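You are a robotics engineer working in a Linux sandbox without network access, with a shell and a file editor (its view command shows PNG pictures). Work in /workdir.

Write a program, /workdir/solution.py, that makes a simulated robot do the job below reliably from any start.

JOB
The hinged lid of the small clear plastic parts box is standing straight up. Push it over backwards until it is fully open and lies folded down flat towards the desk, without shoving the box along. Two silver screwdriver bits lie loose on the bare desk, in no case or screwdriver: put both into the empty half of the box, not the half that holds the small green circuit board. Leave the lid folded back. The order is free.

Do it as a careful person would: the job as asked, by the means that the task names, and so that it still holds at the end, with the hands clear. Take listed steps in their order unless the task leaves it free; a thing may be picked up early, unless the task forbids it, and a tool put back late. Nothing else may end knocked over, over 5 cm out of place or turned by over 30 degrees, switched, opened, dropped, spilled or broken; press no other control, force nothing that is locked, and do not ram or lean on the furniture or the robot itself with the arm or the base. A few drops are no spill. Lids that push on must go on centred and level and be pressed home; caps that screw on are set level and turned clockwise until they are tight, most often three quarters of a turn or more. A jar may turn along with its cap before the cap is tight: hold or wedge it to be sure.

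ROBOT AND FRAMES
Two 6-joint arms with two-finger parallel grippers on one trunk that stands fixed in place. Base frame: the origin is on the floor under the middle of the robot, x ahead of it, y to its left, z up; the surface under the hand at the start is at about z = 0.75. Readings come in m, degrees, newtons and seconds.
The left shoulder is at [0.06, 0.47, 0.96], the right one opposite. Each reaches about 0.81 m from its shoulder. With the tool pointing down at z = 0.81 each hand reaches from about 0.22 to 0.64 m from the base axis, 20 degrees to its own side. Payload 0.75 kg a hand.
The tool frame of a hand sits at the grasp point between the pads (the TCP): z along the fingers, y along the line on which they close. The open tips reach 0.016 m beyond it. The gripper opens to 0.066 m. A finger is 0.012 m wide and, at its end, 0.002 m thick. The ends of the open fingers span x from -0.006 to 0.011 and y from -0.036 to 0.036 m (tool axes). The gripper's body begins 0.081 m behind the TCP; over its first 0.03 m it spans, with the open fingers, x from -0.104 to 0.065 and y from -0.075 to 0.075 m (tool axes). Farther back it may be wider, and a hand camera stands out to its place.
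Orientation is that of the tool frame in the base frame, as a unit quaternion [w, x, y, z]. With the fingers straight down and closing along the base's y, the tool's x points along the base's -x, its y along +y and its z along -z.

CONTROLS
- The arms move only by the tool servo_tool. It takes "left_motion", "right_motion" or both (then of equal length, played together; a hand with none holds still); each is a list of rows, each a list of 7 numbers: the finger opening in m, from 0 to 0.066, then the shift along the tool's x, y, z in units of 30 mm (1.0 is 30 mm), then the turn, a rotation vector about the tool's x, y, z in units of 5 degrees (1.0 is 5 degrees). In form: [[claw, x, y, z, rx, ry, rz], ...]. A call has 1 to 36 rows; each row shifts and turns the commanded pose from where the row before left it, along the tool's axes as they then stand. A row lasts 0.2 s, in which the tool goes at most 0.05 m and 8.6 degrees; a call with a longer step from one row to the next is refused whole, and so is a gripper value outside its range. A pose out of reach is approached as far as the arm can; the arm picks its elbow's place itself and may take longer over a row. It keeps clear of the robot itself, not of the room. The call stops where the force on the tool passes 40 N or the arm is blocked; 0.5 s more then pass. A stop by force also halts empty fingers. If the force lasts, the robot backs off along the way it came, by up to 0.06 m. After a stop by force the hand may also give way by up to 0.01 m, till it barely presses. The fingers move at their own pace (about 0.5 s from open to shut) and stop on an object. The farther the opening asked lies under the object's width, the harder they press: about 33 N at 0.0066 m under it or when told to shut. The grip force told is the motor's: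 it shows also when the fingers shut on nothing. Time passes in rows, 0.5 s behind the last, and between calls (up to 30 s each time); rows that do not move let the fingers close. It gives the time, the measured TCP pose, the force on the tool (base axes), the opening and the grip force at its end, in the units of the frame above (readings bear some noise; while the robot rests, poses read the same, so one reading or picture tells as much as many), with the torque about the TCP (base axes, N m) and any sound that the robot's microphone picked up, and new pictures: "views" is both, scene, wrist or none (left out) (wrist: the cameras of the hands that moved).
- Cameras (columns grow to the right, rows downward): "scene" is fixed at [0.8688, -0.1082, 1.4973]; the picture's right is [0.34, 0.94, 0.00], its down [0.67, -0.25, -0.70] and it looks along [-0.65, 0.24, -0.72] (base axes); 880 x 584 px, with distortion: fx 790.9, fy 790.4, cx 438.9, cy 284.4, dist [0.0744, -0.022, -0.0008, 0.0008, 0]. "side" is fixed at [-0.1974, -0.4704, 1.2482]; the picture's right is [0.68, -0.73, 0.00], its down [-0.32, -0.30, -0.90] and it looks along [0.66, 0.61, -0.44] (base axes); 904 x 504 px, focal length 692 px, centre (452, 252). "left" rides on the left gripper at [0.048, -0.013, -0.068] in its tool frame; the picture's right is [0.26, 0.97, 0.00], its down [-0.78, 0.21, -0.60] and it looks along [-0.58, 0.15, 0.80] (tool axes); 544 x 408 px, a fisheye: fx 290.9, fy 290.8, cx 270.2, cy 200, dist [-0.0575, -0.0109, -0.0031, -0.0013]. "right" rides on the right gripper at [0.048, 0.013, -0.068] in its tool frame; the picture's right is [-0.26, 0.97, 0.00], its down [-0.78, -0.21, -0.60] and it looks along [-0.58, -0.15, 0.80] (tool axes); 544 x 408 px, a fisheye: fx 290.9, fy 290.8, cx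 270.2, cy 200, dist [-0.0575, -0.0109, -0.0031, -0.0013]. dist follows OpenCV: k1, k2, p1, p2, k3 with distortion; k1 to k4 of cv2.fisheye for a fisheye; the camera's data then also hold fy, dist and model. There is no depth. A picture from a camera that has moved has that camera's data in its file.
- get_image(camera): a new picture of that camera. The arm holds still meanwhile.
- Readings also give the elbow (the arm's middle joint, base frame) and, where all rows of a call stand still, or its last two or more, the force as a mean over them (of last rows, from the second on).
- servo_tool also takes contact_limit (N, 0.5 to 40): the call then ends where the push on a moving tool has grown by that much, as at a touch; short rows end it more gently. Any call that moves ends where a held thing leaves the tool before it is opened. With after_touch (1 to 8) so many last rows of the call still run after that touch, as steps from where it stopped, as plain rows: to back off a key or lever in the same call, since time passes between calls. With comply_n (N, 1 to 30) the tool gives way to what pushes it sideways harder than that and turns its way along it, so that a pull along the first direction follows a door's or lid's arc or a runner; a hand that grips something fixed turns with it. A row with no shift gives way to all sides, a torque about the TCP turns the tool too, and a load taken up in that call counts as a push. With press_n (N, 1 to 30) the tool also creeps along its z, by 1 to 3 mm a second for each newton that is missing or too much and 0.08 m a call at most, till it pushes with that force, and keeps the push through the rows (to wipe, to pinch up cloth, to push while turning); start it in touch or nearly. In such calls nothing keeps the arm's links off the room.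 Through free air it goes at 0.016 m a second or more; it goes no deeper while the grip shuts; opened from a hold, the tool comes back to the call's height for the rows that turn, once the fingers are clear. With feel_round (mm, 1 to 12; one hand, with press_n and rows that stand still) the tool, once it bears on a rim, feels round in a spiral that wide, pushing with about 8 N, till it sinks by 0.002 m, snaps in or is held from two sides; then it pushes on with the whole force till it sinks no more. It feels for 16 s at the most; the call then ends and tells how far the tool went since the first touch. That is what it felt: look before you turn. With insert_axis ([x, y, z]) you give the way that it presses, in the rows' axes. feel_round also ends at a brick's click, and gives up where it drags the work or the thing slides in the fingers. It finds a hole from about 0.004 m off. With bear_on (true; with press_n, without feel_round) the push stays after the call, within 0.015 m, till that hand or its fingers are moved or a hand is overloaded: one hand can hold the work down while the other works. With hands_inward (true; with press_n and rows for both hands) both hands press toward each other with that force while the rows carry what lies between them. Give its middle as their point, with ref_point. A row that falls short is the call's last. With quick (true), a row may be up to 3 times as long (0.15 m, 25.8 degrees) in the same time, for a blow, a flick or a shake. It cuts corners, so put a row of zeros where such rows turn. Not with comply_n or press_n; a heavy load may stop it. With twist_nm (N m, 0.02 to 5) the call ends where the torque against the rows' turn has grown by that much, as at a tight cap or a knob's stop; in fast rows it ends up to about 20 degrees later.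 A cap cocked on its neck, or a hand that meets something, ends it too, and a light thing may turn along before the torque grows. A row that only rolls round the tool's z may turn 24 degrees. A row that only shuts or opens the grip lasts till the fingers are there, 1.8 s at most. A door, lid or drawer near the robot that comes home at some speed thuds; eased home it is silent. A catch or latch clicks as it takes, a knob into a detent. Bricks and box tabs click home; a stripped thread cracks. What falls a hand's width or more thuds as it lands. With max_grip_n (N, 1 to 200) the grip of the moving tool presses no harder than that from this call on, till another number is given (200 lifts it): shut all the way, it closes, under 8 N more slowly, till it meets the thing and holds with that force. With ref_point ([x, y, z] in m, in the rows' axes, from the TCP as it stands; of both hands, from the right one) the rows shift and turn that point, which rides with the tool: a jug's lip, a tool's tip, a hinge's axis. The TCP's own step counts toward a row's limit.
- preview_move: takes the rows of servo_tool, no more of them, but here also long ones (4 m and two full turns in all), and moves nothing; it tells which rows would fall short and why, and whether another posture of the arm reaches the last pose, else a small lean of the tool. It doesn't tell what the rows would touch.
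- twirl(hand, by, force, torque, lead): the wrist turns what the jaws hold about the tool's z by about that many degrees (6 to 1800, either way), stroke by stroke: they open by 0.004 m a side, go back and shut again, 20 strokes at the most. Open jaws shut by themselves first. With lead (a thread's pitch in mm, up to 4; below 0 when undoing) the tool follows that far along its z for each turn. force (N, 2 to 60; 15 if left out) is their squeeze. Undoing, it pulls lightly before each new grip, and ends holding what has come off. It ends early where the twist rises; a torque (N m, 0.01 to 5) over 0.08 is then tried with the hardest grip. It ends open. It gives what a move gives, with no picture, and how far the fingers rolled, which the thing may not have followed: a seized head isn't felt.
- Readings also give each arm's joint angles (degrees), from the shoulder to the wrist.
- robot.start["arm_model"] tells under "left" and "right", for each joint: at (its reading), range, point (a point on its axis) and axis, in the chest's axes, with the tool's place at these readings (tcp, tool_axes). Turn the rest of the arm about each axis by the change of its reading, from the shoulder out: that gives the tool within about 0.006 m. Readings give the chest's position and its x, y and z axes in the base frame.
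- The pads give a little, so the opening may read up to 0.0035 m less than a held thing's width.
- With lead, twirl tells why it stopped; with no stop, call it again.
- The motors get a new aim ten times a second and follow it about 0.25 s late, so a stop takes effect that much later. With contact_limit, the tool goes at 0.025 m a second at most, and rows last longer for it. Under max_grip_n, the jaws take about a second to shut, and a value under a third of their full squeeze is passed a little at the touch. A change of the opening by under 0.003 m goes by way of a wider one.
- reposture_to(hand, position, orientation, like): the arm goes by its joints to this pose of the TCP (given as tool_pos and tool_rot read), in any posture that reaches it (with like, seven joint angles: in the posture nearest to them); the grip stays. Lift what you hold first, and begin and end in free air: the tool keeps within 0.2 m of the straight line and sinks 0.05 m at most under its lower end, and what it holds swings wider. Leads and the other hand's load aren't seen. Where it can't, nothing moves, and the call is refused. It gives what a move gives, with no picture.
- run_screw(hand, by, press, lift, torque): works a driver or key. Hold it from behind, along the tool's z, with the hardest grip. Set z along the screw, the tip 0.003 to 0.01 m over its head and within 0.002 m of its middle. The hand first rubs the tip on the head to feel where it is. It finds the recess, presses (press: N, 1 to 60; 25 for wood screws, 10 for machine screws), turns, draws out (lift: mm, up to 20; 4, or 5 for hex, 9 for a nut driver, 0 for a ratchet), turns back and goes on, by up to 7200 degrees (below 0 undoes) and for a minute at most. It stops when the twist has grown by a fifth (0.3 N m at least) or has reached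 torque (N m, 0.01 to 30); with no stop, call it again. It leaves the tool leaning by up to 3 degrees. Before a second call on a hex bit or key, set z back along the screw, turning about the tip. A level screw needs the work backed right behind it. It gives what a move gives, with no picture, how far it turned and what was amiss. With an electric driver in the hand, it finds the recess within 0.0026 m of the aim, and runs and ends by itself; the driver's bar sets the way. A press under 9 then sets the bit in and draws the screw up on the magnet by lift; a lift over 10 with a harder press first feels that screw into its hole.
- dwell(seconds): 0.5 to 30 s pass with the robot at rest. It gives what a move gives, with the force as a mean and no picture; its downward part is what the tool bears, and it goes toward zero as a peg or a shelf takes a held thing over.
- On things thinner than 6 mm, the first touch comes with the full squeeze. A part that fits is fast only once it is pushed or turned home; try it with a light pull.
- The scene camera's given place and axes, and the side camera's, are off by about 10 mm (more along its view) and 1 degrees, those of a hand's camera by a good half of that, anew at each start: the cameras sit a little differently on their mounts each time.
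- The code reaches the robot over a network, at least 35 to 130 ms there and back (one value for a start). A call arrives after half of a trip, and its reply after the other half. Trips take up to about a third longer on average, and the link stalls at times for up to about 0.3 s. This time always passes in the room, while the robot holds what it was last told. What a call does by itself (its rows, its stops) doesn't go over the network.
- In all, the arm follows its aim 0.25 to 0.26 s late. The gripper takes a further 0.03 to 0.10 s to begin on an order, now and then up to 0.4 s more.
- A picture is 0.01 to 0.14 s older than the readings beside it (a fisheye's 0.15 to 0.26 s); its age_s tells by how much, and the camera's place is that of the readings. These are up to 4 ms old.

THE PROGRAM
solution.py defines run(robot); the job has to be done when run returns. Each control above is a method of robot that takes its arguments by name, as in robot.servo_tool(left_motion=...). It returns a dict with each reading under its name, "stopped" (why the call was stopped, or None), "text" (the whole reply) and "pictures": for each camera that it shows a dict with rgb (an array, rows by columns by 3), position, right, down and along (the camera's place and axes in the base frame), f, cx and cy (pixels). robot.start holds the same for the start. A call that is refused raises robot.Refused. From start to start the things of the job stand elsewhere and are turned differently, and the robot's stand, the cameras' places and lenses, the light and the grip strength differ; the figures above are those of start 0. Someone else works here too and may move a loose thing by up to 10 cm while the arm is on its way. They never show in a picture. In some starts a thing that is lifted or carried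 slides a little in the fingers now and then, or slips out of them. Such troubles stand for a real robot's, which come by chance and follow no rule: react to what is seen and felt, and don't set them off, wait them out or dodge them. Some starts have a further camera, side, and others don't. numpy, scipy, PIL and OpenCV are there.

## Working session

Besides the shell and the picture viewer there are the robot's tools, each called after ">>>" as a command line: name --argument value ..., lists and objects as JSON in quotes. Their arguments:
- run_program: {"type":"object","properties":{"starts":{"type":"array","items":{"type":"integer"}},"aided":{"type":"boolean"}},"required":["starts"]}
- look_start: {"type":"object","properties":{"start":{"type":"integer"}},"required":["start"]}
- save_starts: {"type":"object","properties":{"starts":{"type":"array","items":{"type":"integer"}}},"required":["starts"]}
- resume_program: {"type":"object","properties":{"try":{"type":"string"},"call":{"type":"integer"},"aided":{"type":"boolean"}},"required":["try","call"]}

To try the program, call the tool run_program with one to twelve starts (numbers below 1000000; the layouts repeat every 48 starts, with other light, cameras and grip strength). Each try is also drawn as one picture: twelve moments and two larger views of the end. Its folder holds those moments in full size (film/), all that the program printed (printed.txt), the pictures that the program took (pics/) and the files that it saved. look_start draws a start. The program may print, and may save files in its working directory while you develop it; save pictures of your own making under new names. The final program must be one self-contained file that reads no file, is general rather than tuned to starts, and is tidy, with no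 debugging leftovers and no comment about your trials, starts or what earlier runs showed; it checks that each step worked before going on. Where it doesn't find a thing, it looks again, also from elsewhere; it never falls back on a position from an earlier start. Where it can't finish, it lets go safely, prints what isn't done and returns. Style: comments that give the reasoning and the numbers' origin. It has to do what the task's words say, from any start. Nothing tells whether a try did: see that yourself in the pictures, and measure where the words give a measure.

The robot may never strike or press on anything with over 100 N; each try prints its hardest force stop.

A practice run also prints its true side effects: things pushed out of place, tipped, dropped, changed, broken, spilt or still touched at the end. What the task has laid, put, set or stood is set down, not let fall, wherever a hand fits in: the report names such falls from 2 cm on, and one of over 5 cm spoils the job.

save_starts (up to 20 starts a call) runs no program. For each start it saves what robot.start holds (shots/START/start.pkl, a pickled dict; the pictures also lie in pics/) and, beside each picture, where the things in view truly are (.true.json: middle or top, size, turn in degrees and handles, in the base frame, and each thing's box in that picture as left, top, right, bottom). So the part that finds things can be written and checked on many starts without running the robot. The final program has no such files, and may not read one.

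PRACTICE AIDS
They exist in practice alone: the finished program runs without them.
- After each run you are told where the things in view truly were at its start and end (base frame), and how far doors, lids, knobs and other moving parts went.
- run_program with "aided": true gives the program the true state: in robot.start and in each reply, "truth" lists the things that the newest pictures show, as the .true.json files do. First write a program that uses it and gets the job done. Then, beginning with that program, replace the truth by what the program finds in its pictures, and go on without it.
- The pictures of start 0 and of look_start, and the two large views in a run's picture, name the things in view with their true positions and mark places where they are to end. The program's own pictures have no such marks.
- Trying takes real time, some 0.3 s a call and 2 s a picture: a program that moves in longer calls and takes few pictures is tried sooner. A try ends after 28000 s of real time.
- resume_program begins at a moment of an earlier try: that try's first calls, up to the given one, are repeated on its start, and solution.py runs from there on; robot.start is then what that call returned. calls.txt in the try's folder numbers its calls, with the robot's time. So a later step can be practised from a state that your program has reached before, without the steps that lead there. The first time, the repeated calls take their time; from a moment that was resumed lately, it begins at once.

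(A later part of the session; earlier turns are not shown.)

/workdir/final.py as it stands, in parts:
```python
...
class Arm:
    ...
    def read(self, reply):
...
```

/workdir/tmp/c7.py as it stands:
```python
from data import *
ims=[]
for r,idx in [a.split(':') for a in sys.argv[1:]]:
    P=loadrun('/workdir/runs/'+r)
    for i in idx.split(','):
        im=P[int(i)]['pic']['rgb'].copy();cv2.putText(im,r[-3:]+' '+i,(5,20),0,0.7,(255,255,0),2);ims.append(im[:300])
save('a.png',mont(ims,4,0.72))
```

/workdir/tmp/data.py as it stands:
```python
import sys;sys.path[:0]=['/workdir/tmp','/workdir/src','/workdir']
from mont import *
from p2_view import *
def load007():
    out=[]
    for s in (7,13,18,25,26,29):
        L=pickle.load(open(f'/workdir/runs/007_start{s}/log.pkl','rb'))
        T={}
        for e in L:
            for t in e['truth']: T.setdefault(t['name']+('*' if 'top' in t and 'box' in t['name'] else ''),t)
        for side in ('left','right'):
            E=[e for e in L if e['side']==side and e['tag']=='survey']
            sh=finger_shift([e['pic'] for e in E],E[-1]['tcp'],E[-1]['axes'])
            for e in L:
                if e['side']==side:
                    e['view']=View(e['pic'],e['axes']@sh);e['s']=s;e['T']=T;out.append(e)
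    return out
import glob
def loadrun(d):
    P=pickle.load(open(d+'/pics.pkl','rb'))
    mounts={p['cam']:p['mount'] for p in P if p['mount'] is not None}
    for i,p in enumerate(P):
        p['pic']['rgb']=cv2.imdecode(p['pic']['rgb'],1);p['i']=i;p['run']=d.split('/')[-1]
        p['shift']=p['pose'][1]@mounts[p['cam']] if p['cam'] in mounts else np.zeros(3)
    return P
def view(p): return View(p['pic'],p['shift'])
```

>>> run_program --starts '[221,230,48,80,81,74,181,189]' --aided true

```text
start 221: the program ran to its end; ended at 230 s after 162 calls; force stops 0; side effects: none; picture: runs/019_start221/film.png
truly, at the start (base frame, m): clear parts box lid middle [0.478, -0.071, 0.811], turned to 94.8 degrees (shut 0.0, open 170.0); 1.8 mm flat bit middle [0.399, -0.227, 0.752], turned -60.0 degrees; clear parts box top [0.507, -0.112, 0.752], turned 0.0 degrees; 1.8 mm cross bit middle [0.606, 0.204, 0.752], turned 174.0 degrees; soldering station middle [0.435, -0.35, 0.796], turned 90.0 degrees; rear right second propeller blade middle [0.363, 0.164, 0.8], turned to -0.0 degrees (shut 0.0, open 360.0); temperature dial middle [0.503, -0.33, 0.775], turned to -0.0 degrees (shut -60.0, open 60.0); rear right first propeller blade middle [0.389, 0.198, 0.8], turned to 0.0 degrees (shut 0.0, open 360.0); rear right motor middle [0.362, 0.197, 0.794], turned to 0.0 degrees (shut 0.0, open 360.0); soldering station power button middle [0.495, -0.381, 0.783], slid to -0.0 (shut 0.0, open 0.002); rear right drone arm middle [0.373, 0.219, 0.785], turned to 0.0 degrees (shut 0.0, open 100.0); front right second propeller blade middle [0.496, 0.182, 0.821], turned to -0.0 degrees (shut 0.0, open 360.0); battery door middle [0.391, 0.157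, 0.76], turned to -0.0 degrees (shut 75.0, open 0.0); clear parts box middle [0.477, -0.112, 0.761], turned 0.0 degrees; spare motor board middle [0.446, -0.111, 0.755], turned 90.0 degrees; front right motor middle [0.488, 0.212, 0.815], turned to 0.0 degrees (shut 0.0, open 360.0)
truly, at the end (base frame, m): clear parts box lid middle [0.478, -0.036, 0.78], turned to 170.0 degrees (shut 0.0, open 170.0); 1.8 mm flat bit middle [0.49, -0.108, 0.754], turned 2.0 degrees; clear parts box top [0.508, -0.112, 0.752], turned 0.0 degrees; 1.8 mm cross bit middle [0.513, -0.108, 0.754], turned 4.0 degrees; chipped propeller blade middle [0.333, 0.348, 0.8], turned to -0.0 degrees (shut 0.0, open 360.0); rear left first propeller blade middle [0.352, 0.352, 0.799], turned to 0.0 degrees (shut 0.0, open 360.0); rear left motor middle [0.342, 0.377, 0.793], turned to 0.0 degrees (shut 0.0, open 360.0); rear left drone arm middle [0.357, 0.359, 0.784], turned to 0.0 degrees (shut 0.0, open 100.0); front left second propeller blade middle [0.459, 0.36, 0.821], turned to 0.0 degrees (shut 0.0, open 360.0); front left first propeller blade middle [0.46, 0.369, 0.819], turned to 0.0 degrees (shut 0.0, open 360.0); soldering station middle [0.435, -0.35, 0.796], turned 90.0 degrees; 4.8 mm nut driver bit middle [0.352, 0.325, 0.767], turned -89.0 degrees; front left motor middle [0.471, 0.388, 0.814], turned to -0.0 degrees (shut 0.0, open 360.0); 5 mm nut driver bit middle [0.351, 0.316, 0.767], turned -89.0 degrees; 6 mm nut driver bit middle [0.35, 0.307, 0.767], turned -89.0 degrees; 5.5 mm nut driver bit middle [0.351, 0.298, 0.767], turned -89.0 degrees
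truly, parts that move: clear parts box lid turns from 0 (shut) to 170 (open) degrees: 94.8 at the start, 94.8 to 170 on the way, 170 at the end; rear right second propeller blade turns from 0 (shut) to 360 (open) degrees: -0 at the start, -0 to -0 on the way, -0 at the end; temperature dial turns from -60 (shut) to 60 (open) degrees: -0 at the start, -0 to -0 on the way, -0 at the end; rear right first propeller blade turns from 0 (shut) to 360 (open) degrees: 0 at the start, 0 to 0 on the way, 0 at the end; rear right motor turns from 0 (shut) to 360 (open) degrees: 0 at the start, 0 to 0 on the way, 0 at the end; soldering station power button slides from 0 (shut) to 2 (open) mm: -0 at the start, -0 to -0 on the way, -0 at the end; rear right drone arm turns from 0 (shut) to 100 (open) degrees: 0 at the start, 0 to 0 on the way, 0 at the end; front right second propeller blade turns from 0 (shut) to 360 (open) degrees: -0 at the start, -0 to -0 on the way, -0 at the end
Done: the lid lies flat and both bits are in the box.

start 230: the program ran to its end; ended at 260 s after 173 calls; force stops 0; side effects: none; picture: runs/019_start230/film.png
truly, at the start (base frame, m): clear parts box lid middle [0.407, -0.112, 0.811], turned to 94.8 degrees (shut 0.0, open 170.0); 1.8 mm flat bit middle [0.349, -0.227, 0.752], turned -60.0 degrees; clear parts box top [0.431, -0.157, 0.752], turned -7.0 degrees; 1.8 mm cross bit middle [0.556, 0.204, 0.752], turned 174.0 degrees; soldering station middle [0.385, -0.35, 0.796], turned 90.0 degrees; temperature dial middle [0.453, -0.33, 0.775], turned to -0.0 degrees (shut -60.0, open 60.0); soldering station power button middle [0.445, -0.381, 0.783], slid to -0.0 (shut 0.0, open 0.002); clear parts box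 middle [0.401, -0.153, 0.761], turned -7.0 degrees; spare motor board middle [0.371, -0.148, 0.755], turned 83.0 degrees; rear right second propeller blade middle [0.313, 0.164, 0.8], turned to -0.0 degrees (shut 0.0, open 360.0); soldering iron middle [0.578, -0.273, 0.787], turned -90.0 degrees; rear right first propeller blade middle [0.339, 0.198, 0.8], turned to 0.0 degrees (shut 0.0, open 360.0); rear right motor middle [0.312, 0.197, 0.794], turned to 0.0 degrees (shut 0.0, open 360.0); soldering iron stand middle [0.571, -0.272, 0.777], turned -90.0 degrees; front right second propeller blade middle [0.446, 0.182, 0.821], turned to -0.0 degrees (shut 0.0, open 360.0); rear right drone arm middle [0.323, 0.219, 0.785], turned to 0.0 degrees (shut 0.0, open 100.0)
truly, at the end (base frame, m): clear parts box lid middle [0.398, -0.116, 0.809], turned to 111.5 degrees (shut 0.0, open 170.0); 1.8 mm flat bit middle [0.441, -0.159, 0.754], turned 172.0 degrees; clear parts box top [0.426, -0.169, 0.752], turned -2.0 degrees; 1.8 mm cross bit middle [0.43, -0.174, 0.754], turned -7.0 degrees; front left second propeller blade middle [0.409, 0.36, 0.821], turned to 0.0 degrees (shut 0.0, open 360.0); front left first propeller blade middle [0.41, 0.369, 0.819], turned to 0.0 degrees (shut 0.0, open 360.0); rear left first propeller blade middle [0.302, 0.352, 0.799], turned to 0.0 degrees (shut 0.0, open 360.0); chipped propeller blade middle [0.283, 0.348, 0.8], turned to -0.0 degrees (shut 0.0, open 360.0); front left motor middle [0.421, 0.388, 0.814], turned to -0.0 degrees (shut 0.0, open 360.0); rear left motor middle [0.292, 0.377, 0.793], turned to 0.0 degrees (shut 0.0, open 360.0); soldering station middle [0.385, -0.35, 0.796], turned 90.0 degrees; rear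 left drone arm middle [0.307, 0.359, 0.784], turned to 0.0 degrees (shut 0.0, open 100.0); front left drone arm middle [0.417, 0.374, 0.8], turned to 0.0 degrees (shut 0.0, open 100.0); camera drone middle [0.387, 0.295, 0.789], turned -87.0 degrees; 4.8 mm nut driver bit middle [0.302, 0.325, 0.767], turned -89.0 degrees; 5 mm nut driver bit middle [0.301, 0.316, 0.767], turned -89.0 degrees
truly, parts that move: clear parts box lid turns from 0 (shut) to 170 (open) degrees: 94.8 at the start, 94.1 to 170 on the way, 111.5 at the end; temperature dial turns from -60 (shut) to 60 (open) degrees: -0 at the start, -0 to -0 on the way, -0 at the end; soldering station power button slides from 0 (shut) to 2 (open) mm: -0 at the start, -0 to -0 on the way, -0 at the end; rear right second propeller blade turns from 0 (shut) to 360 (open) degrees: -0 at the start, -0 to -0 on the way, -0 at the end; rear right first propeller blade turns from 0 (shut) to 360 (open) degrees: 0 at the start, 0 to 0 on the way, 0 at the end; rear right motor turns from 0 (shut) to 360 (open) degrees: 0 at the start, 0 to 0 on the way, 0 at the end; front right second propeller blade turns from 0 (shut) to 360 (open) degrees: -0 at the start, -0 to -0 on the way, -0 at the end; rear right drone arm turns from 0 (shut) to 100 (open) degrees: 0 at the start, 0 to 0 on the way, 0 at the end
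Done: the lid lies flat and both bits are in the box.

start 48: the program ran to its end; ended at 235 s after 165 calls; force stops 0; side effects: none; picture: runs/019_start48/film.png
truly, at the start (base frame, m): clear parts box lid middle [0.344, -0.057, 0.811], turned to 95.8 degrees (shut 0.0, open 170.0); 1.8 mm flat bit middle [0.349, -0.177, 0.752], turned -60.0 degrees; clear parts box top [0.313, -0.012, 0.754], turned -179.0 degrees; 1.8 mm cross bit middle [0.556, 0.254, 0.752], turned 174.0 degrees; rear right second propeller blade middle [0.312, 0.213, 0.799], turned to -0.0 degrees (shut 0.0, open 360.0); front right second propeller blade middle [0.446, 0.232, 0.821], turned to -0.0 degrees (shut 0.0, open 360.0); rear right first propeller blade middle [0.339, 0.248, 0.799], turned to 0.0 degrees (shut 0.0, open 360.0); rear right motor middle [0.312, 0.247, 0.793], turned to -0.0 degrees (shut 0.0, open 360.0); pry tool middle [0.411, 0.162, 0.77], turned -90.0 degrees; front right motor middle [0.438, 0.262, 0.815], turned to -0.0 degrees (shut 0.0, open 360.0); tool roll pocket flap middle [0.377, 0.091, 0.758], turned to -0.0 degrees (shut 150.0, open 0.0); battery door middle [0.341, 0.207, 0.76], turned to -0.0 degrees (shut 75.0, open 0.0); front right first propeller blade middle [0.462, 0.27, 0.821], turned to -0.0 degrees (shut 0.0, open 360.0); rear right drone arm middle [0.323, 0.268, 0.785], turned to -0.0 degrees (shut 0.0, open 100.0); soldering station middle [0.385, -0.3, 0.796], turned 90.0 degrees; drone top cover middle [0.411, 0.213, 0.766], turned 97.0 degrees
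truly, at the end (base frame, m): clear parts box lid middle [0.345, -0.089, 0.78], turned to 170.0 degrees (shut 0.0, open 170.0); 1.8 mm flat bit middle [0.31, -0.03, 0.754], turned 177.0 degrees; clear parts box top [0.314, -0.013, 0.752], turned -179.0 degrees; 1.8 mm cross bit middle [0.328, -0.01, 0.754], turned 0.0 degrees; front left second propeller blade middle [0.409, 0.41, 0.821], turned to 0.0 degrees (shut 0.0, open 360.0); front left first propeller blade middle [0.409, 0.42, 0.819], turned to -0.0 degrees (shut 0.0, open 360.0); rear left first propeller blade middle [0.302, 0.402, 0.799], turned to -0.0 degrees (shut 0.0, open 360.0); chipped propeller blade middle [0.283, 0.399, 0.8], turned to -0.0 degrees (shut 0.0, open 360.0); rear left motor middle [0.292, 0.428, 0.793], turned to -0.0 degrees (shut 0.0, open 360.0); camera drone middle [0.386, 0.345, 0.789], turned -86.0 degrees; front left motor middle [0.421, 0.439, 0.814], turned to -0.0 degrees (shut 0.0, open 360.0); rear left drone arm middle [0.307, 0.409, 0.784], turned to 0.0 degrees (shut 0.0, open 100.0); soldering station middle [0.386, -0.301, 0.796], turned 89.0 degrees; front left drone arm middle [0.417, 0.425, 0.8], turned to 0.0 degrees (shut 0.0, open 100.0); 6 mm nut driver bit middle [0.3, 0.357, 0.767], turned -89.0 degrees; 5 mm nut driver bit middle [0.301, 0.366, 0.767], turned -89.0 degrees
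truly, parts that move: clear parts box lid turns from 0 (shut) to 170 (open) degrees: 95.8 at the start, 95.8 to 170 on the way, 170 at the end; rear right second propeller blade turns from 0 (shut) to 360 (open) degrees: -0 at the start, -0 to -0 on the way, -0 at the end; front right second propeller blade turns from 0 (shut) to 360 (open) degrees: -0 at the start, -0 to -0 on the way, -0 at the end; rear right first propeller blade turns from 0 (shut) to 360 (open) degrees: 0 at the start, 0 to 0 on the way, 0 at the end; rear right motor turns from 0 (shut) to 360 (open) degrees: -0 at the start, -0 to -0 on the way, -0 at the end; front right motor turns from 0 (shut) to 360 (open) degrees: -0 at the start, -0 to -0 on the way, -0 at the end; tool roll pocket flap turns from 150 (shut) to 0 (open) degrees: -0 at the start, -0 to -0 on the way, -0 at the end; battery door turns from 75 (shut) to 0 (open) degrees: -0 at the start, -0 to -0 on the way, -0 at the end
Setback: the box is no longer where it was.
Done: the lid lies flat and both bits are in the box.

start 80: the program ran to its end; ended at 243 s after 169 calls; force stops 0; side effects: none; picture: runs/019_start80/film.png
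truly, at the start (base frame, m): clear parts box lid middle [0.4, -0.097, 0.811], turned to 94.8 degrees (shut 0.0, open 170.0); 1.8 mm flat bit middle [0.349, -0.227, 0.752], turned -60.0 degrees; clear parts box top [0.451, -0.094, 0.752], turned 58.0 degrees; 1.8 mm cross bit middle [0.556, 0.204, 0.752], turned 174.0 degrees; rear right second propeller blade middle [0.313, 0.164, 0.8], turned to -0.0 degrees (shut 0.0, open 360.0); front right second propeller blade middle [0.446, 0.182, 0.821], turned to -0.0 degrees (shut 0.0, open 360.0); rear right first propeller blade middle [0.339, 0.198, 0.8], turned to 0.0 degrees (shut 0.0, open 360.0); rear right motor middle [0.312, 0.197, 0.794], turned to 0.0 degrees (shut 0.0, open 360.0); pry tool middle [0.411, 0.112, 0.771], turned -90.0 degrees; front right motor middle [0.438, 0.212, 0.815], turned to 0.0 degrees (shut 0.0, open 360.0); battery door middle [0.341, 0.157, 0.76], turned to -0.0 degrees (shut 75.0, open 0.0); tool roll pocket flap middle [0.377, 0.041, 0.758], turned to -0.0 degrees (shut 150.0, open 0.0); rear right drone arm middle [0.323, 0.219, 0.785], turned to 0.0 degrees (shut 0.0, open 100.0); front right first propeller blade middle [0.463, 0.22, 0.821], turned to -0.0 degrees (shut 0.0, open 360.0); drone top cover middle [0.411, 0.163, 0.766], turned 97.0 degrees; front right drone arm middle [0.432, 0.226, 0.801], turned to 0.0 degrees (shut 0.0, open 100.0)
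truly, at the end (base frame, m): clear parts box lid middle [0.374, -0.08, 0.78], turned to 170.0 degrees (shut 0.0, open 170.0); 1.8 mm flat bit middle [0.461, -0.086, 0.754], turned 61.0 degrees; clear parts box top [0.454, -0.095, 0.752], turned 58.0 degrees; 1.8 mm cross bit middle [0.448, -0.097, 0.754], turned -121.0 degrees; front left second propeller blade middle [0.409, 0.359, 0.821], turned to 0.0 degrees (shut 0.0, open 360.0); front left first propeller blade middle [0.41, 0.369, 0.819], turned to 0.0 degrees (shut 0.0, open 360.0); rear left first propeller blade middle [0.303, 0.352, 0.799], turned to 0.0 degrees (shut 0.0, open 360.0); chipped propeller blade middle [0.283, 0.348, 0.8], turned to -0.0 degrees (shut 0.0, open 360.0); rear left motor middle [0.292, 0.377, 0.793], turned to 0.0 degrees (shut 0.0, open 360.0); front left motor middle [0.421, 0.388, 0.814], turned to -0.0 degrees (shut 0.0, open 360.0); soldering station middle [0.385, -0.35, 0.796], turned 90.0 degrees; rear left drone arm middle [0.307, 0.359, 0.784], turned to 0.0 degrees (shut 0.0, open 100.0); front left drone arm middle [0.417, 0.374, 0.8], turned to 0.0 degrees (shut 0.0, open 100.0); camera drone middle [0.387, 0.294, 0.789], turned -87.0 degrees; 4.8 mm nut driver bit middle [0.302, 0.325, 0.767], turned -89.0 degrees; 5 mm nut driver bit middle [0.301, 0.316, 0.767], turned -89.0 degrees
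truly, parts that move: clear parts box lid turns from 0 (shut) to 170 (open) degrees: 94.8 at the start, 94.8 to 170 on the way, 170 at the end; rear right second propeller blade turns from 0 (shut) to 360 (open) degrees: -0 at the start, -0 to -0 on the way, -0 at the end; front right second propeller blade turns from 0 (shut) to 360 (open) degrees: -0 at the start, -0 to -0 on the way, -0 at the end; rear right first propeller blade turns from 0 (shut) to 360 (open) degrees: 0 at the start, 0 to 0 on the way, 0 at the end; rear right motor turns from 0 (shut) to 360 (open) degrees: 0 at the start, 0 to 0 on the way, 0 at the end; front right motor turns from 0 (shut) to 360 (open) degrees: 0 at the start, 0 to 0 on the way, 0 at the end; battery door turns from 75 (shut) to 0 (open) degrees: -0 at the start, -0 to -0 on the way, -0 at the end; tool roll pocket flap turns from 150 (shut) to 0 (open) degrees: -0 at the start, -0 to -0 on the way, -0 at the end
Done: the lid lies flat and both bits are in the box.

start 81: the program ran to its end; ended at 266 s after 186 calls; force stops 0; side effects: none; picture: runs/019_start81/film.png
truly, at the start (base frame, m): clear parts box lid middle [0.495, 0.019, 0.811], turned to 94.8 degrees (shut 0.0, open 170.0); 1.8 mm flat bit middle [0.349, -0.127, 0.752], turned -60.0 degrees; clear parts box top [0.521, -0.025, 0.752], turned -5.0 degrees; 1.8 mm cross bit middle [0.556, 0.304, 0.752], turned 174.0 degrees; soldering station middle [0.385, -0.25, 0.796], turned 90.0 degrees; temperature dial middle [0.453, -0.23, 0.775], turned to -0.0 degrees (shut -60.0, open 60.0); spare motor board middle [0.461, -0.018, 0.755], turned 85.0 degrees; front right second propeller blade middle [0.446, 0.282, 0.821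], turned to -0.0 degrees (shut 0.0, open 360.0); rear right second propeller blade middle [0.313, 0.264, 0.8], turned to -0.0 degrees (shut 0.0, open 360.0); rear right first propeller blade middle [0.339, 0.298, 0.8], turned to 0.0 degrees (shut 0.0, open 360.0); clear parts box middle [0.491, -0.022, 0.761], turned -5.0 degrees; front right motor middle [0.438, 0.312, 0.815], turned to 0.0 degrees (shut 0.0, open 360.0); rear right motor middle [0.312, 0.297, 0.794], turned to 0.0 degrees (shut 0.0, open 360.0); soldering station power button middle [0.445, -0.281, 0.783], slid to -0.0 (shut 0.0, open 0.002); front right first propeller blade middle [0.463, 0.32, 0.821], turned to -0.0 degrees (shut 0.0, open 360.0); front right drone arm middle [0.432, 0.326, 0.801], turned to 0.0 degrees (shut 0.0, open 100.0)
truly, at the end (base frame, m): clear parts box lid middle [0.495, 0.054, 0.78], turned to 170.0 degrees (shut 0.0, open 170.0); 1.8 mm flat bit middle [0.535, -0.026, 0.754], turned -5.0 degrees; clear parts box top [0.517, -0.024, 0.752], turned -6.0 degrees; 1.8 mm cross bit middle [0.52, -0.028, 0.754], turned 174.0 degrees; soldering station plug middle [0.422, -0.46, 0.835], turned 180.0 degrees; rear right first propeller blade middle [0.339, 0.298, 0.8], turned to 0.0 degrees (shut 0.0, open 360.0); screw of the front right first propeller blade middle [0.438, 0.315, 0.822], turned -90.0 degrees; front left second propeller blade middle [0.409, 0.459, 0.821], turned to 0.0 degrees (shut 0.0, open 360.0); rear right motor middle [0.312, 0.297, 0.794], turned to 0.0 degrees (shut 0.0, open 360.0); rear right drone arm middle [0.323, 0.319, 0.785], turned to 0.0 degrees (shut 0.0, open 100.0); front right motor middle [0.438, 0.312, 0.815], turned to 0.0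 degrees (shut 0.0, open 360.0); camera drone middle [0.387, 0.394, 0.789], turned -87.0 degrees; rear left first propeller blade middle [0.303, 0.452, 0.799], turned to 0.0 degrees (shut 0.0, open 360.0); chipped propeller blade middle [0.283, 0.448, 0.8], turned to -0.0 degrees (shut 0.0, open 360.0); front left first propeller blade middle [0.41, 0.469, 0.819], turned to 0.0 degrees (shut 0.0, open 360.0); rear right second propeller blade middle [0.313, 0.264, 0.8], turned to -0.0 degrees (shut 0.0, open 360.0)
truly, parts that move: clear parts box lid turns from 0 (shut) to 170 (open) degrees: 94.8 at the start, 94.8 to 170 on the way, 170 at the end; temperature dial turns from -60 (shut) to 60 (open) degrees: -0 at the start, -0 to -0 on the way, -0 at the end; front right second propeller blade turns from 0 (shut) to 360 (open) degrees: -0 at the start, -0 to -0 on the way, -0 at the end; rear right second propeller blade turns from 0 (shut) to 360 (open) degrees: -0 at the start, -0 to -0 on the way, -0 at the end; rear right first propeller blade turns from 0 (shut) to 360 (open) degrees: 0 at the start, 0 to 0 on the way, 0 at the end; front right motor turns from 0 (shut) to 360 (open) degrees: 0 at the start, 0 to 0 on the way, 0 at the end; rear right motor turns from 0 (shut) to 360 (open) degrees: 0 at the start, 0 to 0 on the way, 0 at the end; soldering station power button slides from 0 (shut) to 2 (open) mm: -0 at the start, -0 to -0 on the way, -0 at the end
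Done: the lid lies flat and both bits are in the box.

start 74: the program ran to its end; ended at 264 s after 189 calls; force stops 0; side effects: none; picture: runs/019_start74/film.png
truly, at the start (base frame, m): clear parts box lid middle [0.436, -0.045, 0.811], turned to 94.8 degrees (shut 0.0, open 170.0); 1.8 mm flat bit middle [0.349, -0.177, 0.752], turned -60.0 degrees; clear parts box top [0.453, -0.093, 0.752], turned -16.0 degrees; 1.8 mm cross bit middle [0.556, 0.254, 0.752], turned 174.0 degrees; rear right second propeller blade middle [0.313, 0.214, 0.8], turned to -0.0 degrees (shut 0.0, open 360.0); front right second propeller blade middle [0.446, 0.232, 0.821], turned to -0.0 degrees (shut 0.0, open 360.0); rear right first propeller blade middle [0.339, 0.248, 0.8], turned to 0.0 degrees (shut 0.0, open 360.0); rear right motor middle [0.312, 0.247, 0.794], turned to 0.0 degrees (shut 0.0, open 360.0); pry tool middle [0.411, 0.162, 0.771], turned -90.0 degrees; front right motor middle [0.438, 0.262, 0.815], turned to 0.0 degrees (shut 0.0, open 360.0); tool roll pocket flap middle [0.377, 0.091, 0.758], turned to -0.0 degrees (shut 150.0, open 0.0); front right first propeller blade middle [0.463, 0.27, 0.821], turned to -0.0 degrees (shut 0.0, open 360.0); battery door middle [0.341, 0.207, 0.76], turned to -0.0 degrees (shut 75.0, open 0.0); spare motor board middle [0.395, -0.075, 0.755], turned 74.0 degrees; rear right drone arm middle [0.323, 0.269, 0.785], turned to 0.0 degrees (shut 0.0, open 100.0); clear parts box middle [0.425, -0.085, 0.761], turned -16.0 degrees
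truly, at the end (base frame, m): clear parts box lid middle [0.448, -0.011, 0.78], turned to 170.0 degrees (shut 0.0, open 170.0); 1.8 mm flat bit middle [0.461, -0.088, 0.754], turned 166.0 degrees; clear parts box top [0.456, -0.093, 0.752], turned -16.0 degrees; 1.8 mm cross bit middle [0.445, -0.081, 0.754], turned -14.0 degrees; front left second propeller blade middle [0.409, 0.409, 0.821], turned to 0.0 degrees (shut 0.0, open 360.0); front left first propeller blade middle [0.41, 0.419, 0.819], turned to 0.0 degrees (shut 0.0, open 360.0); rear left first propeller blade middle [0.303, 0.402, 0.799], turned to 0.0 degrees (shut 0.0, open 360.0); chipped propeller blade middle [0.283, 0.398, 0.8], turned to -0.0 degrees (shut 0.0, open 360.0); front left motor middle [0.421, 0.438, 0.814], turned to -0.0 degrees (shut 0.0, open 360.0); camera drone middle [0.387, 0.344, 0.789], turned -87.0 degrees; soldering station middle [0.385, -0.3, 0.796], turned 90.0 degrees; rear left motor middle [0.292, 0.427, 0.793], turned to 0.0 degrees (shut 0.0, open 360.0); drone power button middle [0.374, 0.32, 0.786], slid to -0.0 (shut 0.0, open 0.001); rear left drone arm middle [0.307, 0.409, 0.784], turned to 0.0 degrees (shut 0.0, open 100.0); front left drone arm middle [0.417, 0.424, 0.8], turned to 0.0 degrees (shut 0.0, open 100.0); 6 mm nut driver bit middle [0.3, 0.357, 0.767], turned -89.0 degrees
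truly, parts that move: clear parts box lid turns from 0 (shut) to 170 (open) degrees: 94.8 at the start, 94.8 to 170 on the way, 170 at the end; rear right second propeller blade turns from 0 (shut) to 360 (open) degrees: -0 at the start, -0 to -0 on the way, -0 at the end; front right second propeller blade turns from 0 (shut) to 360 (open) degrees: -0 at the start, -0 to -0 on the way, -0 at the end; rear right first propeller blade turns from 0 (shut) to 360 (open) degrees: 0 at the start, 0 to 0 on the way, 0 at the end; rear right motor turns from 0 (shut) to 360 (open) degrees: 0 at the start, 0 to 0 on the way, 0 at the end; front right motor turns from 0 (shut) to 360 (open) degrees: 0 at the start, 0 to 0 on the way, 0 at the end; tool roll pocket flap turns from 150 (shut) to 0 (open) degrees: -0 at the start, -0 to -0 on the way, -0 at the end; front right first propeller blade turns from 0 (shut) to 360 (open) degrees: -0 at the start, -0 to -0 on the way, -0 at the end
Done: the lid lies flat and both bits are in the box.

start 181: the program ran to its end; ended at 520 s after 342 calls; force stops 0; side effects: none; picture: runs/019_start181/film.png
truly, at the start (base frame, m): clear parts box lid middle [0.374, -0.194, 0.811], turned to 94.8 degrees (shut 0.0, open 170.0); 1.8 mm flat bit middle [0.299, -0.227, 0.752], turned -60.0 degrees; clear parts box top [0.347, -0.151, 0.752], turned 176.0 degrees; 1.8 mm cross bit middle [0.506, 0.204, 0.752], turned 174.0 degrees; tool roll pocket flap middle [0.327, 0.041, 0.758], turned to -0.0 degrees (shut 150.0, open 0.0); soldering station middle [0.335, -0.35, 0.796], turned 90.0 degrees; pry tool middle [0.361, 0.112, 0.771], turned -90.0 degrees; front right second propeller blade middle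 [0.396, 0.182, 0.821], turned to -0.0 degrees (shut 0.0, open 360.0); small bit case middle [0.408, 0.07, 0.757], turned -61.0 degrees; 3.2 mm hex bit middle [0.443, 0.054, 0.765], turned -61.0 degrees; 3.9 mm flat bit middle [0.452, 0.059, 0.765], turned -61.0 degrees; 3.7 mm flat bit middle [0.449, 0.064, 0.765], turned -61.0 degrees; 3.2 mm star bit middle [0.445, 0.07, 0.765], turned -61.0 degrees; 4 mm cross bit middle [0.455, 0.053, 0.765], turned -61.0 degrees; 3.1 mm star bit middle [0.442, 0.076, 0.765], turned -61.0 degrees; 2.7 mm hex bit middle [0.439, 0.082, 0.765], turned -61.0 degrees
truly, at the end (base frame, m): clear parts box lid middle [0.371, -0.229, 0.78], turned to 170.0 degrees (shut 0.0, open 170.0); 1.8 mm flat bit middle [0.349, -0.141, 0.754], turned 178.0 degrees; clear parts box top [0.347, -0.151, 0.752], turned 176.0 degrees; 1.8 mm cross bit middle [0.336, -0.144, 0.754], turned 172.0 degrees; front left second propeller blade middle [0.359, 0.36, 0.821], turned to 0.0 degrees (shut 0.0, open 360.0); front left first propeller blade middle [0.36, 0.369, 0.819], turned to 0.0 degrees (shut 0.0, open 360.0); front left motor middle [0.371, 0.388, 0.814], turned to -0.0 degrees (shut 0.0, open 360.0); front left drone arm middle [0.367, 0.374, 0.8], turned to 0.0 degrees (shut 0.0, open 100.0); soldering station middle [0.335, -0.35, 0.796], turned 90.0 degrees; rear left first propeller blade middle [0.252, 0.352, 0.799], turned to 0.0 degrees (shut 0.0, open 360.0); chipped propeller blade middle [0.233, 0.348, 0.8], turned to -0.0 degrees (shut 0.0, open 360.0); rear left motor middle [0.242, 0.377, 0.793], turned to 0.0 degrees (shut 0.0, open 360.0); camera drone middle [0.337, 0.295, 0.789], turned -87.0 degrees; rear left drone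 arm middle [0.257, 0.359, 0.784], turned to 0.0 degrees (shut 0.0, open 100.0); drone camera middle [0.401, 0.304, 0.791], turned to 0.0 degrees (shut 0.0, open -85.0); soldering station power button middle [0.395, -0.381, 0.783], slid to -0.0 (shut 0.0, open 0.002)
truly, parts that move: clear parts box lid turns from 0 (shut) to 170 (open) degrees: 94.8 at the start, 66.3 to 170 on the way, 170 at the end; tool roll pocket flap turns from 150 (shut) to 0 (open) degrees: -0 at the start, -0 to -0 on the way, -0 at the end; front right second propeller blade turns from 0 (shut) to 360 (open) degrees: -0 at the start, -0 to -0 on the way, -0 at the end; soldering station power button slides from 0 (shut) to 2 (open) mm: -0 at the start, -0 to -0 on the way, -0 at the end; temperature dial turns from -60 (shut) to 60 (open) degrees: -0 at the start, -0 to -0 on the way, -0 at the end; chipped propeller blade turns from 0 (shut) to 360 (open) degrees: -0 at the start, -0 to -0 on the way, -0 at the end; rear left first propeller blade turns from 0 (shut) to 360 (open) degrees: 0 at the start, 0 to 0 on the way, 0 at the end; rear right drone arm turns from 0 (shut) to 100 (open) degrees: 0 at the start, 0 to 0 on the way, 0 at the end
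Setback: the bit is no longer where it was.
Setback: the fingers missed the bit.
Setback: the fingers missed the bit.
Setback: the bit is no longer where it was.
Done: the lid lies flat and both bits are in the box.

start 189: the program ran to its end; ended at 242 s after 175 calls; force stops 0; side effects: none; picture: runs/019_start189/film.png
truly, at the start (base frame, m): clear parts box lid middle [0.382, -0.142, 0.811], turned to 95.0 degrees (shut 0.0, open 170.0); 1.8 mm flat bit middle [0.399, -0.227, 0.752], turned -60.0 degrees; clear parts box top [0.369, -0.093, 0.752], turned 159.0 degrees; 1.8 mm cross bit middle [0.606, 0.204, 0.752], turned 174.0 degrees; soldering station middle [0.435, -0.35, 0.796], turned 90.0 degrees; rear right second propeller blade middle [0.363, 0.164, 0.8], turned to -0.0 degrees (shut 0.0, open 360.0); temperature dial middle [0.503, -0.33, 0.775], turned to -0.0 degrees (shut -60.0, open 60.0); soldering station power button middle [0.494, -0.381, 0.783], slid to -0.0 (shut 0.0, open 0.002); rear right motor middle [0.362, 0.197, 0.794], turned to 0.0 degrees (shut 0.0, open 360.0); rear right first propeller blade middle [0.389, 0.198, 0.8], turned to 0.0 degrees (shut 0.0, open 360.0); spare motor board middle [0.426, -0.117, 0.755], turned -110.0 degrees; clear parts box middle [0.397, -0.103, 0.761], turned 159.0 degrees; tool roll pocket flap middle [0.427, 0.041, 0.758], turned to -0.0 degrees (shut 150.0, open 0.0); battery door middle [0.391, 0.157, 0.76], turned to -0.0 degrees (shut 75.0, open 0.0); rear right drone arm middle [0.373, 0.219, 0.785], turned to 0.0 degrees (shut 0.0, open 100.0); pry tool middle [0.461, 0.112, 0.771], turned -90.0 degrees
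truly, at the end (base frame, m): clear parts box lid middle [0.371, -0.175, 0.78], turned to 170.0 degrees (shut 0.0, open 170.0); 1.8 mm flat bit middle [0.363, -0.104, 0.754], turned -18.0 degrees; clear parts box top [0.37, -0.093, 0.752], turned 159.0 degrees; 1.8 mm cross bit middle [0.377, -0.109, 0.754], turned -21.0 degrees; chipped propeller blade middle [0.333, 0.348, 0.8], turned to -0.0 degrees (shut 0.0, open 360.0); rear left first propeller blade middle [0.353, 0.352, 0.799], turned to 0.0 degrees (shut 0.0, open 360.0); rear left motor middle [0.342, 0.377, 0.793], turned to 0.0 degrees (shut 0.0, open 360.0); rear left drone arm middle [0.357, 0.359, 0.784], turned to 0.0 degrees (shut 0.0, open 100.0); front left second propeller blade middle [0.459, 0.359, 0.821], turned to 0.0 degrees (shut 0.0, open 360.0); front left first propeller blade middle [0.46, 0.369, 0.819], turned to 0.0 degrees (shut 0.0, open 360.0); 4.8 mm nut driver bit middle [0.352, 0.325, 0.767], turned -89.0 degrees; front left motor middle [0.471, 0.388, 0.814], turned to -0.0 degrees (shut 0.0, open 360.0); 5 mm nut driver bit middle [0.351, 0.316, 0.767], turned -89.0 degrees; 6 mm nut driver bit middle [0.35, 0.307, 0.767], turned -89.0 degrees; soldering station middle [0.435, -0.35, 0.796], turned 90.0 degrees; 5.5 mm nut driver bit middle [0.351, 0.298, 0.767], turned -89.0 degrees
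truly, parts that move: clear parts box lid turns from 0 (shut) to 170 (open) degrees: 95 at the start, 95 to 170 on the way, 170 at the end; rear right second propeller blade turns from 0 (shut) to 360 (open) degrees: -0 at the start, -0 to -0 on the way, -0 at the end; temperature dial turns from -60 (shut) to 60 (open) degrees: -0 at the start, -0 to -0 on the way, -0 at the end; soldering station power button slides from 0 (shut) to 2 (open) mm: -0 at the start, -0 to -0 on the way, -0 at the end; rear right motor turns from 0 (shut) to 360 (open) degrees: 0 at the start, 0 to 0 on the way, 0 at the end; rear right first propeller blade turns from 0 (shut) to 360 (open) degrees: 0 at the start, 0 to 0 on the way, 0 at the end; tool roll pocket flap turns from 150 (shut) to 0 (open) degrees: -0 at the start, -0 to -0 on the way, -0 at the end; battery door turns from 75 (shut) to 0 (open) degrees: -0 at the start, -0 to -0 on the way, -0 at the end
Setback: the box is no longer where it was.
Done: the lid lies flat and both bits are in the box.
```

```bash
cd /workdir/runs && awk '/> lay_aside/{f=1} f' 019_start230/dev.txt | cut -c1-170 | head -75
```

```text
 120.8   > lay_aside  left
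 120.8    < plan_stopover Pose([0.3200 -0.0600 0.7530] yaw58 lean[22.  5.] c22.2)
 120.8    > carry  left Pose([0.3200 -0.0600 0.7530] yaw58 lean[22.  5.] c22.2)
 120.8     way low True 22
 129.3     . l [0.3211 -0.0595 0.7908] w0.0039 g7 [2.5, -6.4, -7.7]  
 129.3    > set_down  left Pose([0.3200 -0.0600 0.7530] yaw58 lean[22.  5.] c22.2)
 132.2     . l [0.3200 -0.0636 0.7635] w0.0039 g7 [-7.4, 20.6, 5.0]  
 132.2     > lower left 0.744
 133.2      . l [0.3201 -0.0633 0.7613] w0.0039 g7 [-7.1, 21.5, 5.0]  
 134.3      . l [0.3199 -0.0634 0.7597] w0.0039 g8 [-5.9, 17.2, 5.2]  
 135.3      . l [0.3199 -0.0635 0.7579] w0.0039 g7 [-5.3, 14.5, 5.1]  
 136.3      . l [0.3200 -0.0652 0.7557] w0.0039 g7 [1.7, -6.3, 2.4]  
 137.4      . l [0.3200 -0.0652 0.7555] w0.0039 g7 [-3.0, 8.2, 5.7]  
 138.4      . l [0.3199 -0.0650 0.7531] w0.0039 g7 [-3.8, 9.8, 5.1]  
 139.4      . l [0.3201 -0.0651 0.7524] w0.0039 g7 [-3.7, 9.1, 6.5]  
 140.5      . l [0.3205 -0.0658 0.7525] w0.0039 g7 [-2.2, 6.1, 7.2]  
 141.5      . l [0.3207 -0.0660 0.7525] w0.0039 g8 [-8.9, 22.0, 10.6]  
 142.6     . l [0.3220 -0.0690 0.7568] w0.0039 g8 [-7.3, 18.7, -0.1]  
 143.6     . l [0.3225 -0.0697 0.7590] w0.0064 g0 [-3.7, 13.3, 1.7]  
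 144.8     . l [0.3226 -0.0698 0.7592] w0.0114 g0 [-3.9, 13.6, 0.2]  
 144.8  > fetch  Bit([0.3200 -0.0600] ax58 q1.00)
 148.1   . l [0.3223 -0.0669 0.8777] w0.0114 g0 [9.3, -27.4, -2.9]  
 152.7   . l [0.3280 0.3625 0.9747] w0.0660 g0 [10.9, -4.7, -1.8]  
 156.4   . r [0.3224 -0.0620 0.8859] w0.0657 g0 [-10.9, -18.6, -2.7]  
 156.4   > bits_near  right [0.3200 -0.0600 0.7520] 0.130
 156.4    pic 30 lid 170.0 [0.406, -0.116, 0.773] -7.0 f [0.349, -0.227, 0.752] c [0.339, -0.074, 0.752]
 156.4   < bits_near [Bit([0.3359 -0.0707] ax50 q0.20)]
 156.4   > pick  right Bit([0.3359 -0.0707] ax50 q0.20)
 156.4    < plan_grasp Pose([0.3359 -0.0707 0.7500] yaw80 lean[6. 9.] c13.5)
 158.6    . r [0.3361 -0.0733 0.8839] w0.0302 g0 [10.7, 16.7, -1.1]  
 160.4    . r [0.3359 -0.0706 0.8283] w0.0302 g0 [3.7, 2.7, 6.2]  
 160.4    > bits_near  right [0.3359 -0.0707 0.7520] 0.025
 160.4     pic 31 lid 170.0 [0.406, -0.116, 0.773] -7.0 f [0.349, -0.227, 0.752] c [0.339, -0.074, 0.752]
 160.4    < bits_near [Bit([0.3379 -0.0715] ax49 q0.19)]
 162.2    . r [0.3366 -0.0707 0.7950] w0.0302 g0 [2.1, 3.8, 6.1]  
 162.2    pic 32 lid 170.0 [0.406, -0.116, 0.773] -7.0 f [0.349, -0.227, 0.752] c [0.339, -0.074, 0.752]
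 162.2    < trace_bit [Bit([0.3392 -0.0710] ax49 q0.91), -1.159]
 163.8    . r [0.3386 -0.0709 0.7715] w0.0302 g0 [-2.2, -1.9, 5.5]  
 163.8    pic 33 lid 170.0 [0.407, -0.113, 0.772] -5.0 f [0.349, -0.227, 0.752] c [0.339, -0.074, 0.752]
 163.8    < trace_bit [Bit([0.3392 -0.0710] ax49 q0.91), -1.474]
 163.8    > straddle  right Bit([0.3392 -0.0710] ax49 q0.91) Pose([0.3359 -0.0707 0.7500] yaw80 lean[6. 9.] c13.5) -0.004
 166.2     . r [0.3378 -0.0728 0.7595] w0.0261 g0 [2.6, 4.4, 6.3]  
 166.2     > lower right 0.742
 167.3      . r [0.3372 -0.0737 0.7567] w0.0262 g1 [1.9, 4.0, 6.6]  
 168.3      . r [0.3369 -0.0743 0.7536] w0.0262 g0 [2.1, 2.0, 7.2]  
 169.3      . r [0.3370 -0.0743 0.7535] w0.0262 g0 [-2.7, -2.2, 11.1]  
 170.4      . r [0.3371 -0.0743 0.7534] w0.0263 g1 [-3.2, -5.0, 16.5]  
 170.4     pic 34 lid 100.6 [0.406, -0.113, 0.753] -4.0 f [0.349, -0.227, 0.752] c [0.34, -0.075, 0.753]
 170.4     < trace_bit [Bit([0.3422 -0.0705] ax52 q0.62), -1.582]
 171.8    . r [0.3379 -0.0735 0.7528] w0.0084 g0 [-2.3, -2.3, 14.1]  
 171.8    > lower right 0.751
 172.8     . r [0.3380 -0.0735 0.7528] w0.0084 g0 [-4.2, -4.8, 15.8]  
 173.8     . r [0.3382 -0.0734 0.7527] w0.0084 g0 [-1.5, -0.1, 19.1]  
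 175.5    . r [0.3403 -0.0731 0.7528] w0.0042 g6 [-2.5, -3.1, 17.3]  
 177.3    . r [0.3363 -0.0784 0.7878] w0.0042 g10 [-0.6, -2.0, -9.6]  
 177.3  > deliver  right
 177.3   < plan_place Pose([0.4301 -0.1591 0.7560] yaw80 lean[0. 0.] c0.0)
 177.3   > put_in_box  right Pose([0.4301 -0.1591 0.7560] yaw80 lean[0. 0.] c0.0)
 177.3    > carry  right Pose([0.4272 -0.1403 0.7920] yaw80 lean[0. 0.] c0.0)
 177.3     way low True 13
 182.6     . r [0.4264 -0.1366 0.7930] w0.0042 g9 [-14.6, -14.5, 1.9]  
 182.6    pic 35 lid 110.9 [0.394, -0.134, 0.773] 0.0 f [0.349, -0.227, 0.752] c [0.429, -0.14, 0.796]
 182.6    < plan_place Pose([0.4245 -0.1719 0.7560] yaw81 lean[0. 0.] c0.0)
 182.6    > set_down  right Pose([0.4245 -0.1719 0.7560] yaw81 lean[0. 0.] c0.0)
 187.5     . r [0.4264 -0.1718 0.7608] w0.0042 g10 [1.7, 2.3, 5.1]  
 187.5     > lower right 0.747
 188.5      . r [0.4262 -0.1718 0.7594] w0.0042 g10 [2.4, 2.1, 4.9]  
 189.6      . r [0.4256 -0.1724 0.7572] w0.0042 g10 [-2.0, -0.9, 4.5]  
 190.6      . r [0.4255 -0.1726 0.7550] w0.0042 g9 [-3.0, -2.4, 5.4]  
 191.6      . r [0.4256 -0.1724 0.7529] w0.0042 g9 [-2.1, -2.0, 4.9]  
 192.7      . r [0.4258 -0.1725 0.7518] w0.0042 g10 [-2.8, -1.8, 6.2]  
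 193.7      . r [0.4261 -0.1723 0.7517] w0.0042 g9 [-3.4, -3.3, 8.2]  
 194.7     . r [0.4255 -0.1723 0.7537] w0.0042 g10 [-4.9, -4.7, 0.8]  
 195.8     . r [0.4257 -0.1720 0.7539] w0.0058 g0 [-10.1, -8.9, 0.1]  
 196.8     . r [0.4259 -0.1718 0.7542] w0.0109 g0 [-10.1, -8.9, 0.8]  
```

```bash
cd /workdir/runs && grep -E "<inspect|<survey|pic " 019_start230/dev.txt | cut -c1-170 | head -14; cd ../tmp; python c7.py 019_start230:30,31,32,33,34,35
```

```text
  42.3  <survey Box([0.3960 -0.1000] -10) [Bit([0.5570 0.2097] ax88 q0.18), Bit([0.3456 -0.2164] ax-155 q0.17), Bit([0.4849 -0.1313] ax174 q0.06)] ['[-0.0016 0.0073 0.005
  48.0    pic 16 lid 94.8 [0.406, -0.116, 0.773] -7.0 f [0.349, -0.227, 0.752] c [0.556, 0.204, 0.752]
  49.9    pic 17 lid 94.8 [0.406, -0.116, 0.773] -7.0 f [0.349, -0.227, 0.752] c [0.556, 0.204, 0.752]
  49.9   <inspect Box([0.4065 -0.1111] -11) lid 94.58761604764909 tilt [-4.8  1.9]
  54.4     pic 18 lid 94.8 [0.406, -0.116, 0.773] -7.0 f [0.349, -0.227, 0.752] c [0.556, 0.204, 0.752]
  56.2     pic 19 lid 94.8 [0.406, -0.116, 0.773] -7.0 f [0.349, -0.227, 0.752] c [0.556, 0.204, 0.752]
  58.1     pic 20 lid 94.8 [0.406, -0.116, 0.773] -7.0 f [0.349, -0.227, 0.752] c [0.556, 0.204, 0.752]
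  62.3    pic 21 lid 94.8 [0.406, -0.116, 0.773] -7.0 f [0.349, -0.227, 0.752] c [0.556, 0.204, 0.752]
  64.2    pic 22 lid 94.8 [0.406, -0.116, 0.773] -7.0 f [0.349, -0.227, 0.752] c [0.556, 0.204, 0.752]
  64.2   <inspect Box([0.4071 -0.1098] -10) lid 94.03497867942006 tilt [-4.6  1.8]
  84.1    pic 23 lid 170.0 [0.406, -0.116, 0.773] -7.0 f [0.349, -0.227, 0.752] c [0.556, 0.204, 0.752]
  85.9    pic 24 lid 170.0 [0.406, -0.116, 0.773] -7.0 f [0.349, -0.227, 0.752] c [0.556, 0.204, 0.752]
  85.9   <inspect Box([0.4060 -0.1103] -10) lid 170.0 tilt [-4.6  2. ]
  93.5    pic 25 lid 170.0 [0.406, -0.116, 0.773] -7.0 f [0.349, -0.227, 0.752] c [0.556, 0.204, 0.752]
```

View /workdir/tmp/a.png

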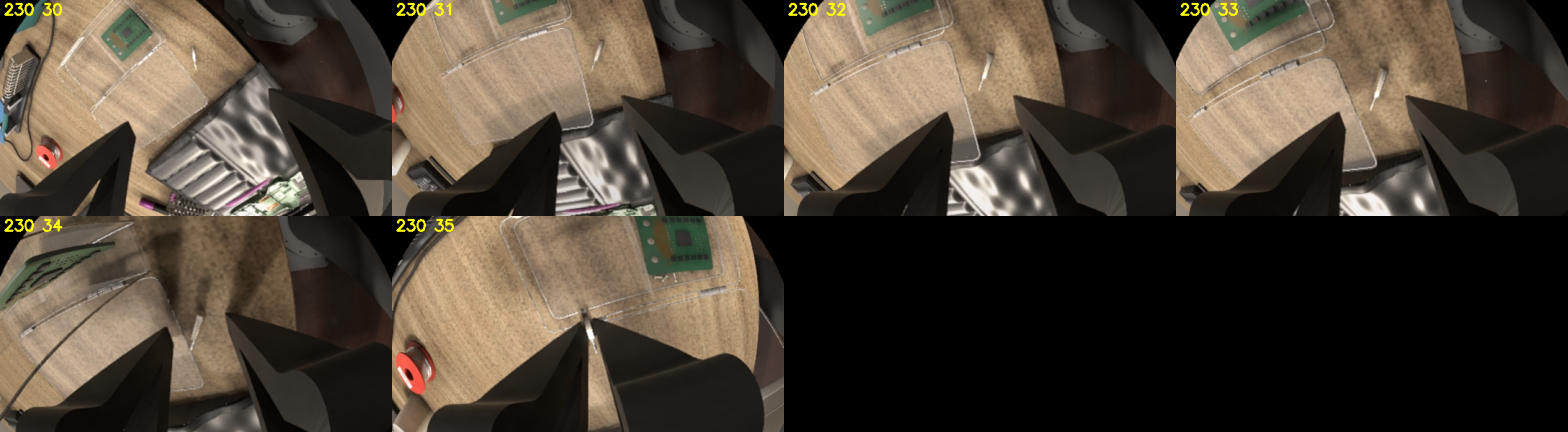

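```bash
cd /workdir/runs && cat > ../tmp/d6.py <<'E'
import glob,re,sys,numpy as np
for r in sorted(sum((glob.glob('/workdir/runs/'+a) for a in sys.argv[1:]),[])):
    L=open(r+'/dev.txt').read().split('\n')
    for i,l in enumerate(L):
        if '> set_down' in l:
            kind='aside' if any('lay_aside' in x for x in L[i-7:i]) else 'box'
            m=re.search(r'(\w+) Pose\(\[(.*?)\] yaw(\S+) lean\[(.*?)\]',l);aim=np.array(m.group(2).split(),float)
            pts=[];j=i+1
            while ' . ' in L[j] or 'lower' in L[j]:
                k=re.search(r'\. \w \[(.*?)\]',L[j])
                if k: pts.append(np.array(k.group(1).split(),float))
                j+=1
            if kind=='aside':
                p=next((x for x in L[j:] if ' pic ' in x and ' f [' in x and (m.group(1)=='right' or True)),None)
                cands=[]
                for x in L[j:j+120]:
                    if ' pic ' in x and ' f [' in x:
                        cands+=[np.array(eval(t)) for t in re.findall(r' [fc] (\[.*?\])',x)]
                b=min(cands,key=lambda c:np.linalg.norm(c-aim)+(c[2]>0.7535)) 
                yaw=np.radians(float(m.group(3)));R=np.array([[np.cos(yaw),np.sin(yaw)],[-np.sin(yaw),np.cos(yaw)]])
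                ex='bit-aim %s bit-tip(along,across) %s'%(((b-aim)[:2]*1e3).round(),(R@(b-pts[-4])[:2]*1e3).round())
            else: ex=''
            if kind=='aside' or len(sys.argv)==2: print(r[-12:],kind,m.group(1)[0],'lean',m.group(4),'touch-aim',((pts[-4]-aim)*1e3).round(),'relax',((pts[-3]-pts[-4])*1e3).round(),'open',((pts[-1]-pts[-3])*1e3).round(),ex)
E
python ../tmp/d6.py '01[678]_*' '019*'; python ../tmp/d6.py '019*' | grep box
```

```text
016_start100 aside r lean -4.  1. touch-aim [ 1. -0. -3.] relax [0. 0. 0.] open [-0.  1.  0.] bit-aim [-6. -7.] bit-tip(along,across) [-9. -1.]
019_start181 box r lean  0. -0. touch-aim [ 2.  3. -6.] relax [-0. -0.  0.] open [ 0. -0.  0.] 
019_start181 box r lean -4.  0. touch-aim [-2. -1. -5.] relax [-0.  0.  0.] open [-0.  1.  0.] 
019_start189 box r lean 0. 0. touch-aim [-2.  1. -4.] relax [-0. -0.  0.] open [2. 0. 0.] 
019_start189 box l lean  25. -14. touch-aim [ 3.  2. -4.] relax [ 2. -3.  4.] open [0. 0. 0.] 
019_start221 box r lean 0. 0. touch-aim [-1.  1. -3.] relax [0. 0. 0.] open [ 0. -0.  0.] 
019_start221 box r lean 4. 0. touch-aim [-0. -2. -4.] relax [0. 1. 1.] open [0. 1. 2.] 
019_start230 box r lean 0. 0. touch-aim [ 2. -0. -4.] relax [-1.  0.  2.] open [0. 1. 0.] 
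019_start230 box r lean  4. -1. touch-aim [2. 4. 3.] relax [0. 0. 0.] open [0. 0. 0.] 
/019_start48 box r lean -2. 16. touch-aim [ 1. -2. -7.] relax [-0. -0. -0.] open [1. 0. 1.] 
/019_start48 box l lean 16.  8. touch-aim [ 2. -4. -0.] relax [0. 0. 0.] open [1. 0. 1.] 
/019_start74 box r lean  0. -0. touch-aim [ 1. -1. -4.] relax [1. 2. 4.] open [0. 1. 2.] 
/019_start74 box r lean -12.   3. touch-aim [ 2.  4. -7.] relax [-1. -1.  0.] open [-1.  1.  1.] 
/019_start80 box r lean 2. 9. touch-aim [-1.  1. -3.] relax [-0.  0. -0.] open [ 0. -0.  0.] 
/019_start80 box r lean -6.  5. touch-aim [-1.  2. -1.] relax [0. 0. 0.] open [-0. -0.  0.] 
/019_start81 box r lean 17. 15. touch-aim [ 3. -1.  1.] relax [1. 1. 3.] open [0. 0. 0.] 
/019_start81 box r lean 16. 16. touch-aim [5. 1. 1.] relax [-0. -0.  0.] open [-0.  0.  1.] Traceback (most recent call last):
  File "/workdir/runs/../tmp/d6.py", line 19, in <module>
    b=min(cands,key=lambda c:np.linalg.norm(c-aim)+(c[2]>0.7535))
ValueError: min() iterable argument is empty
```

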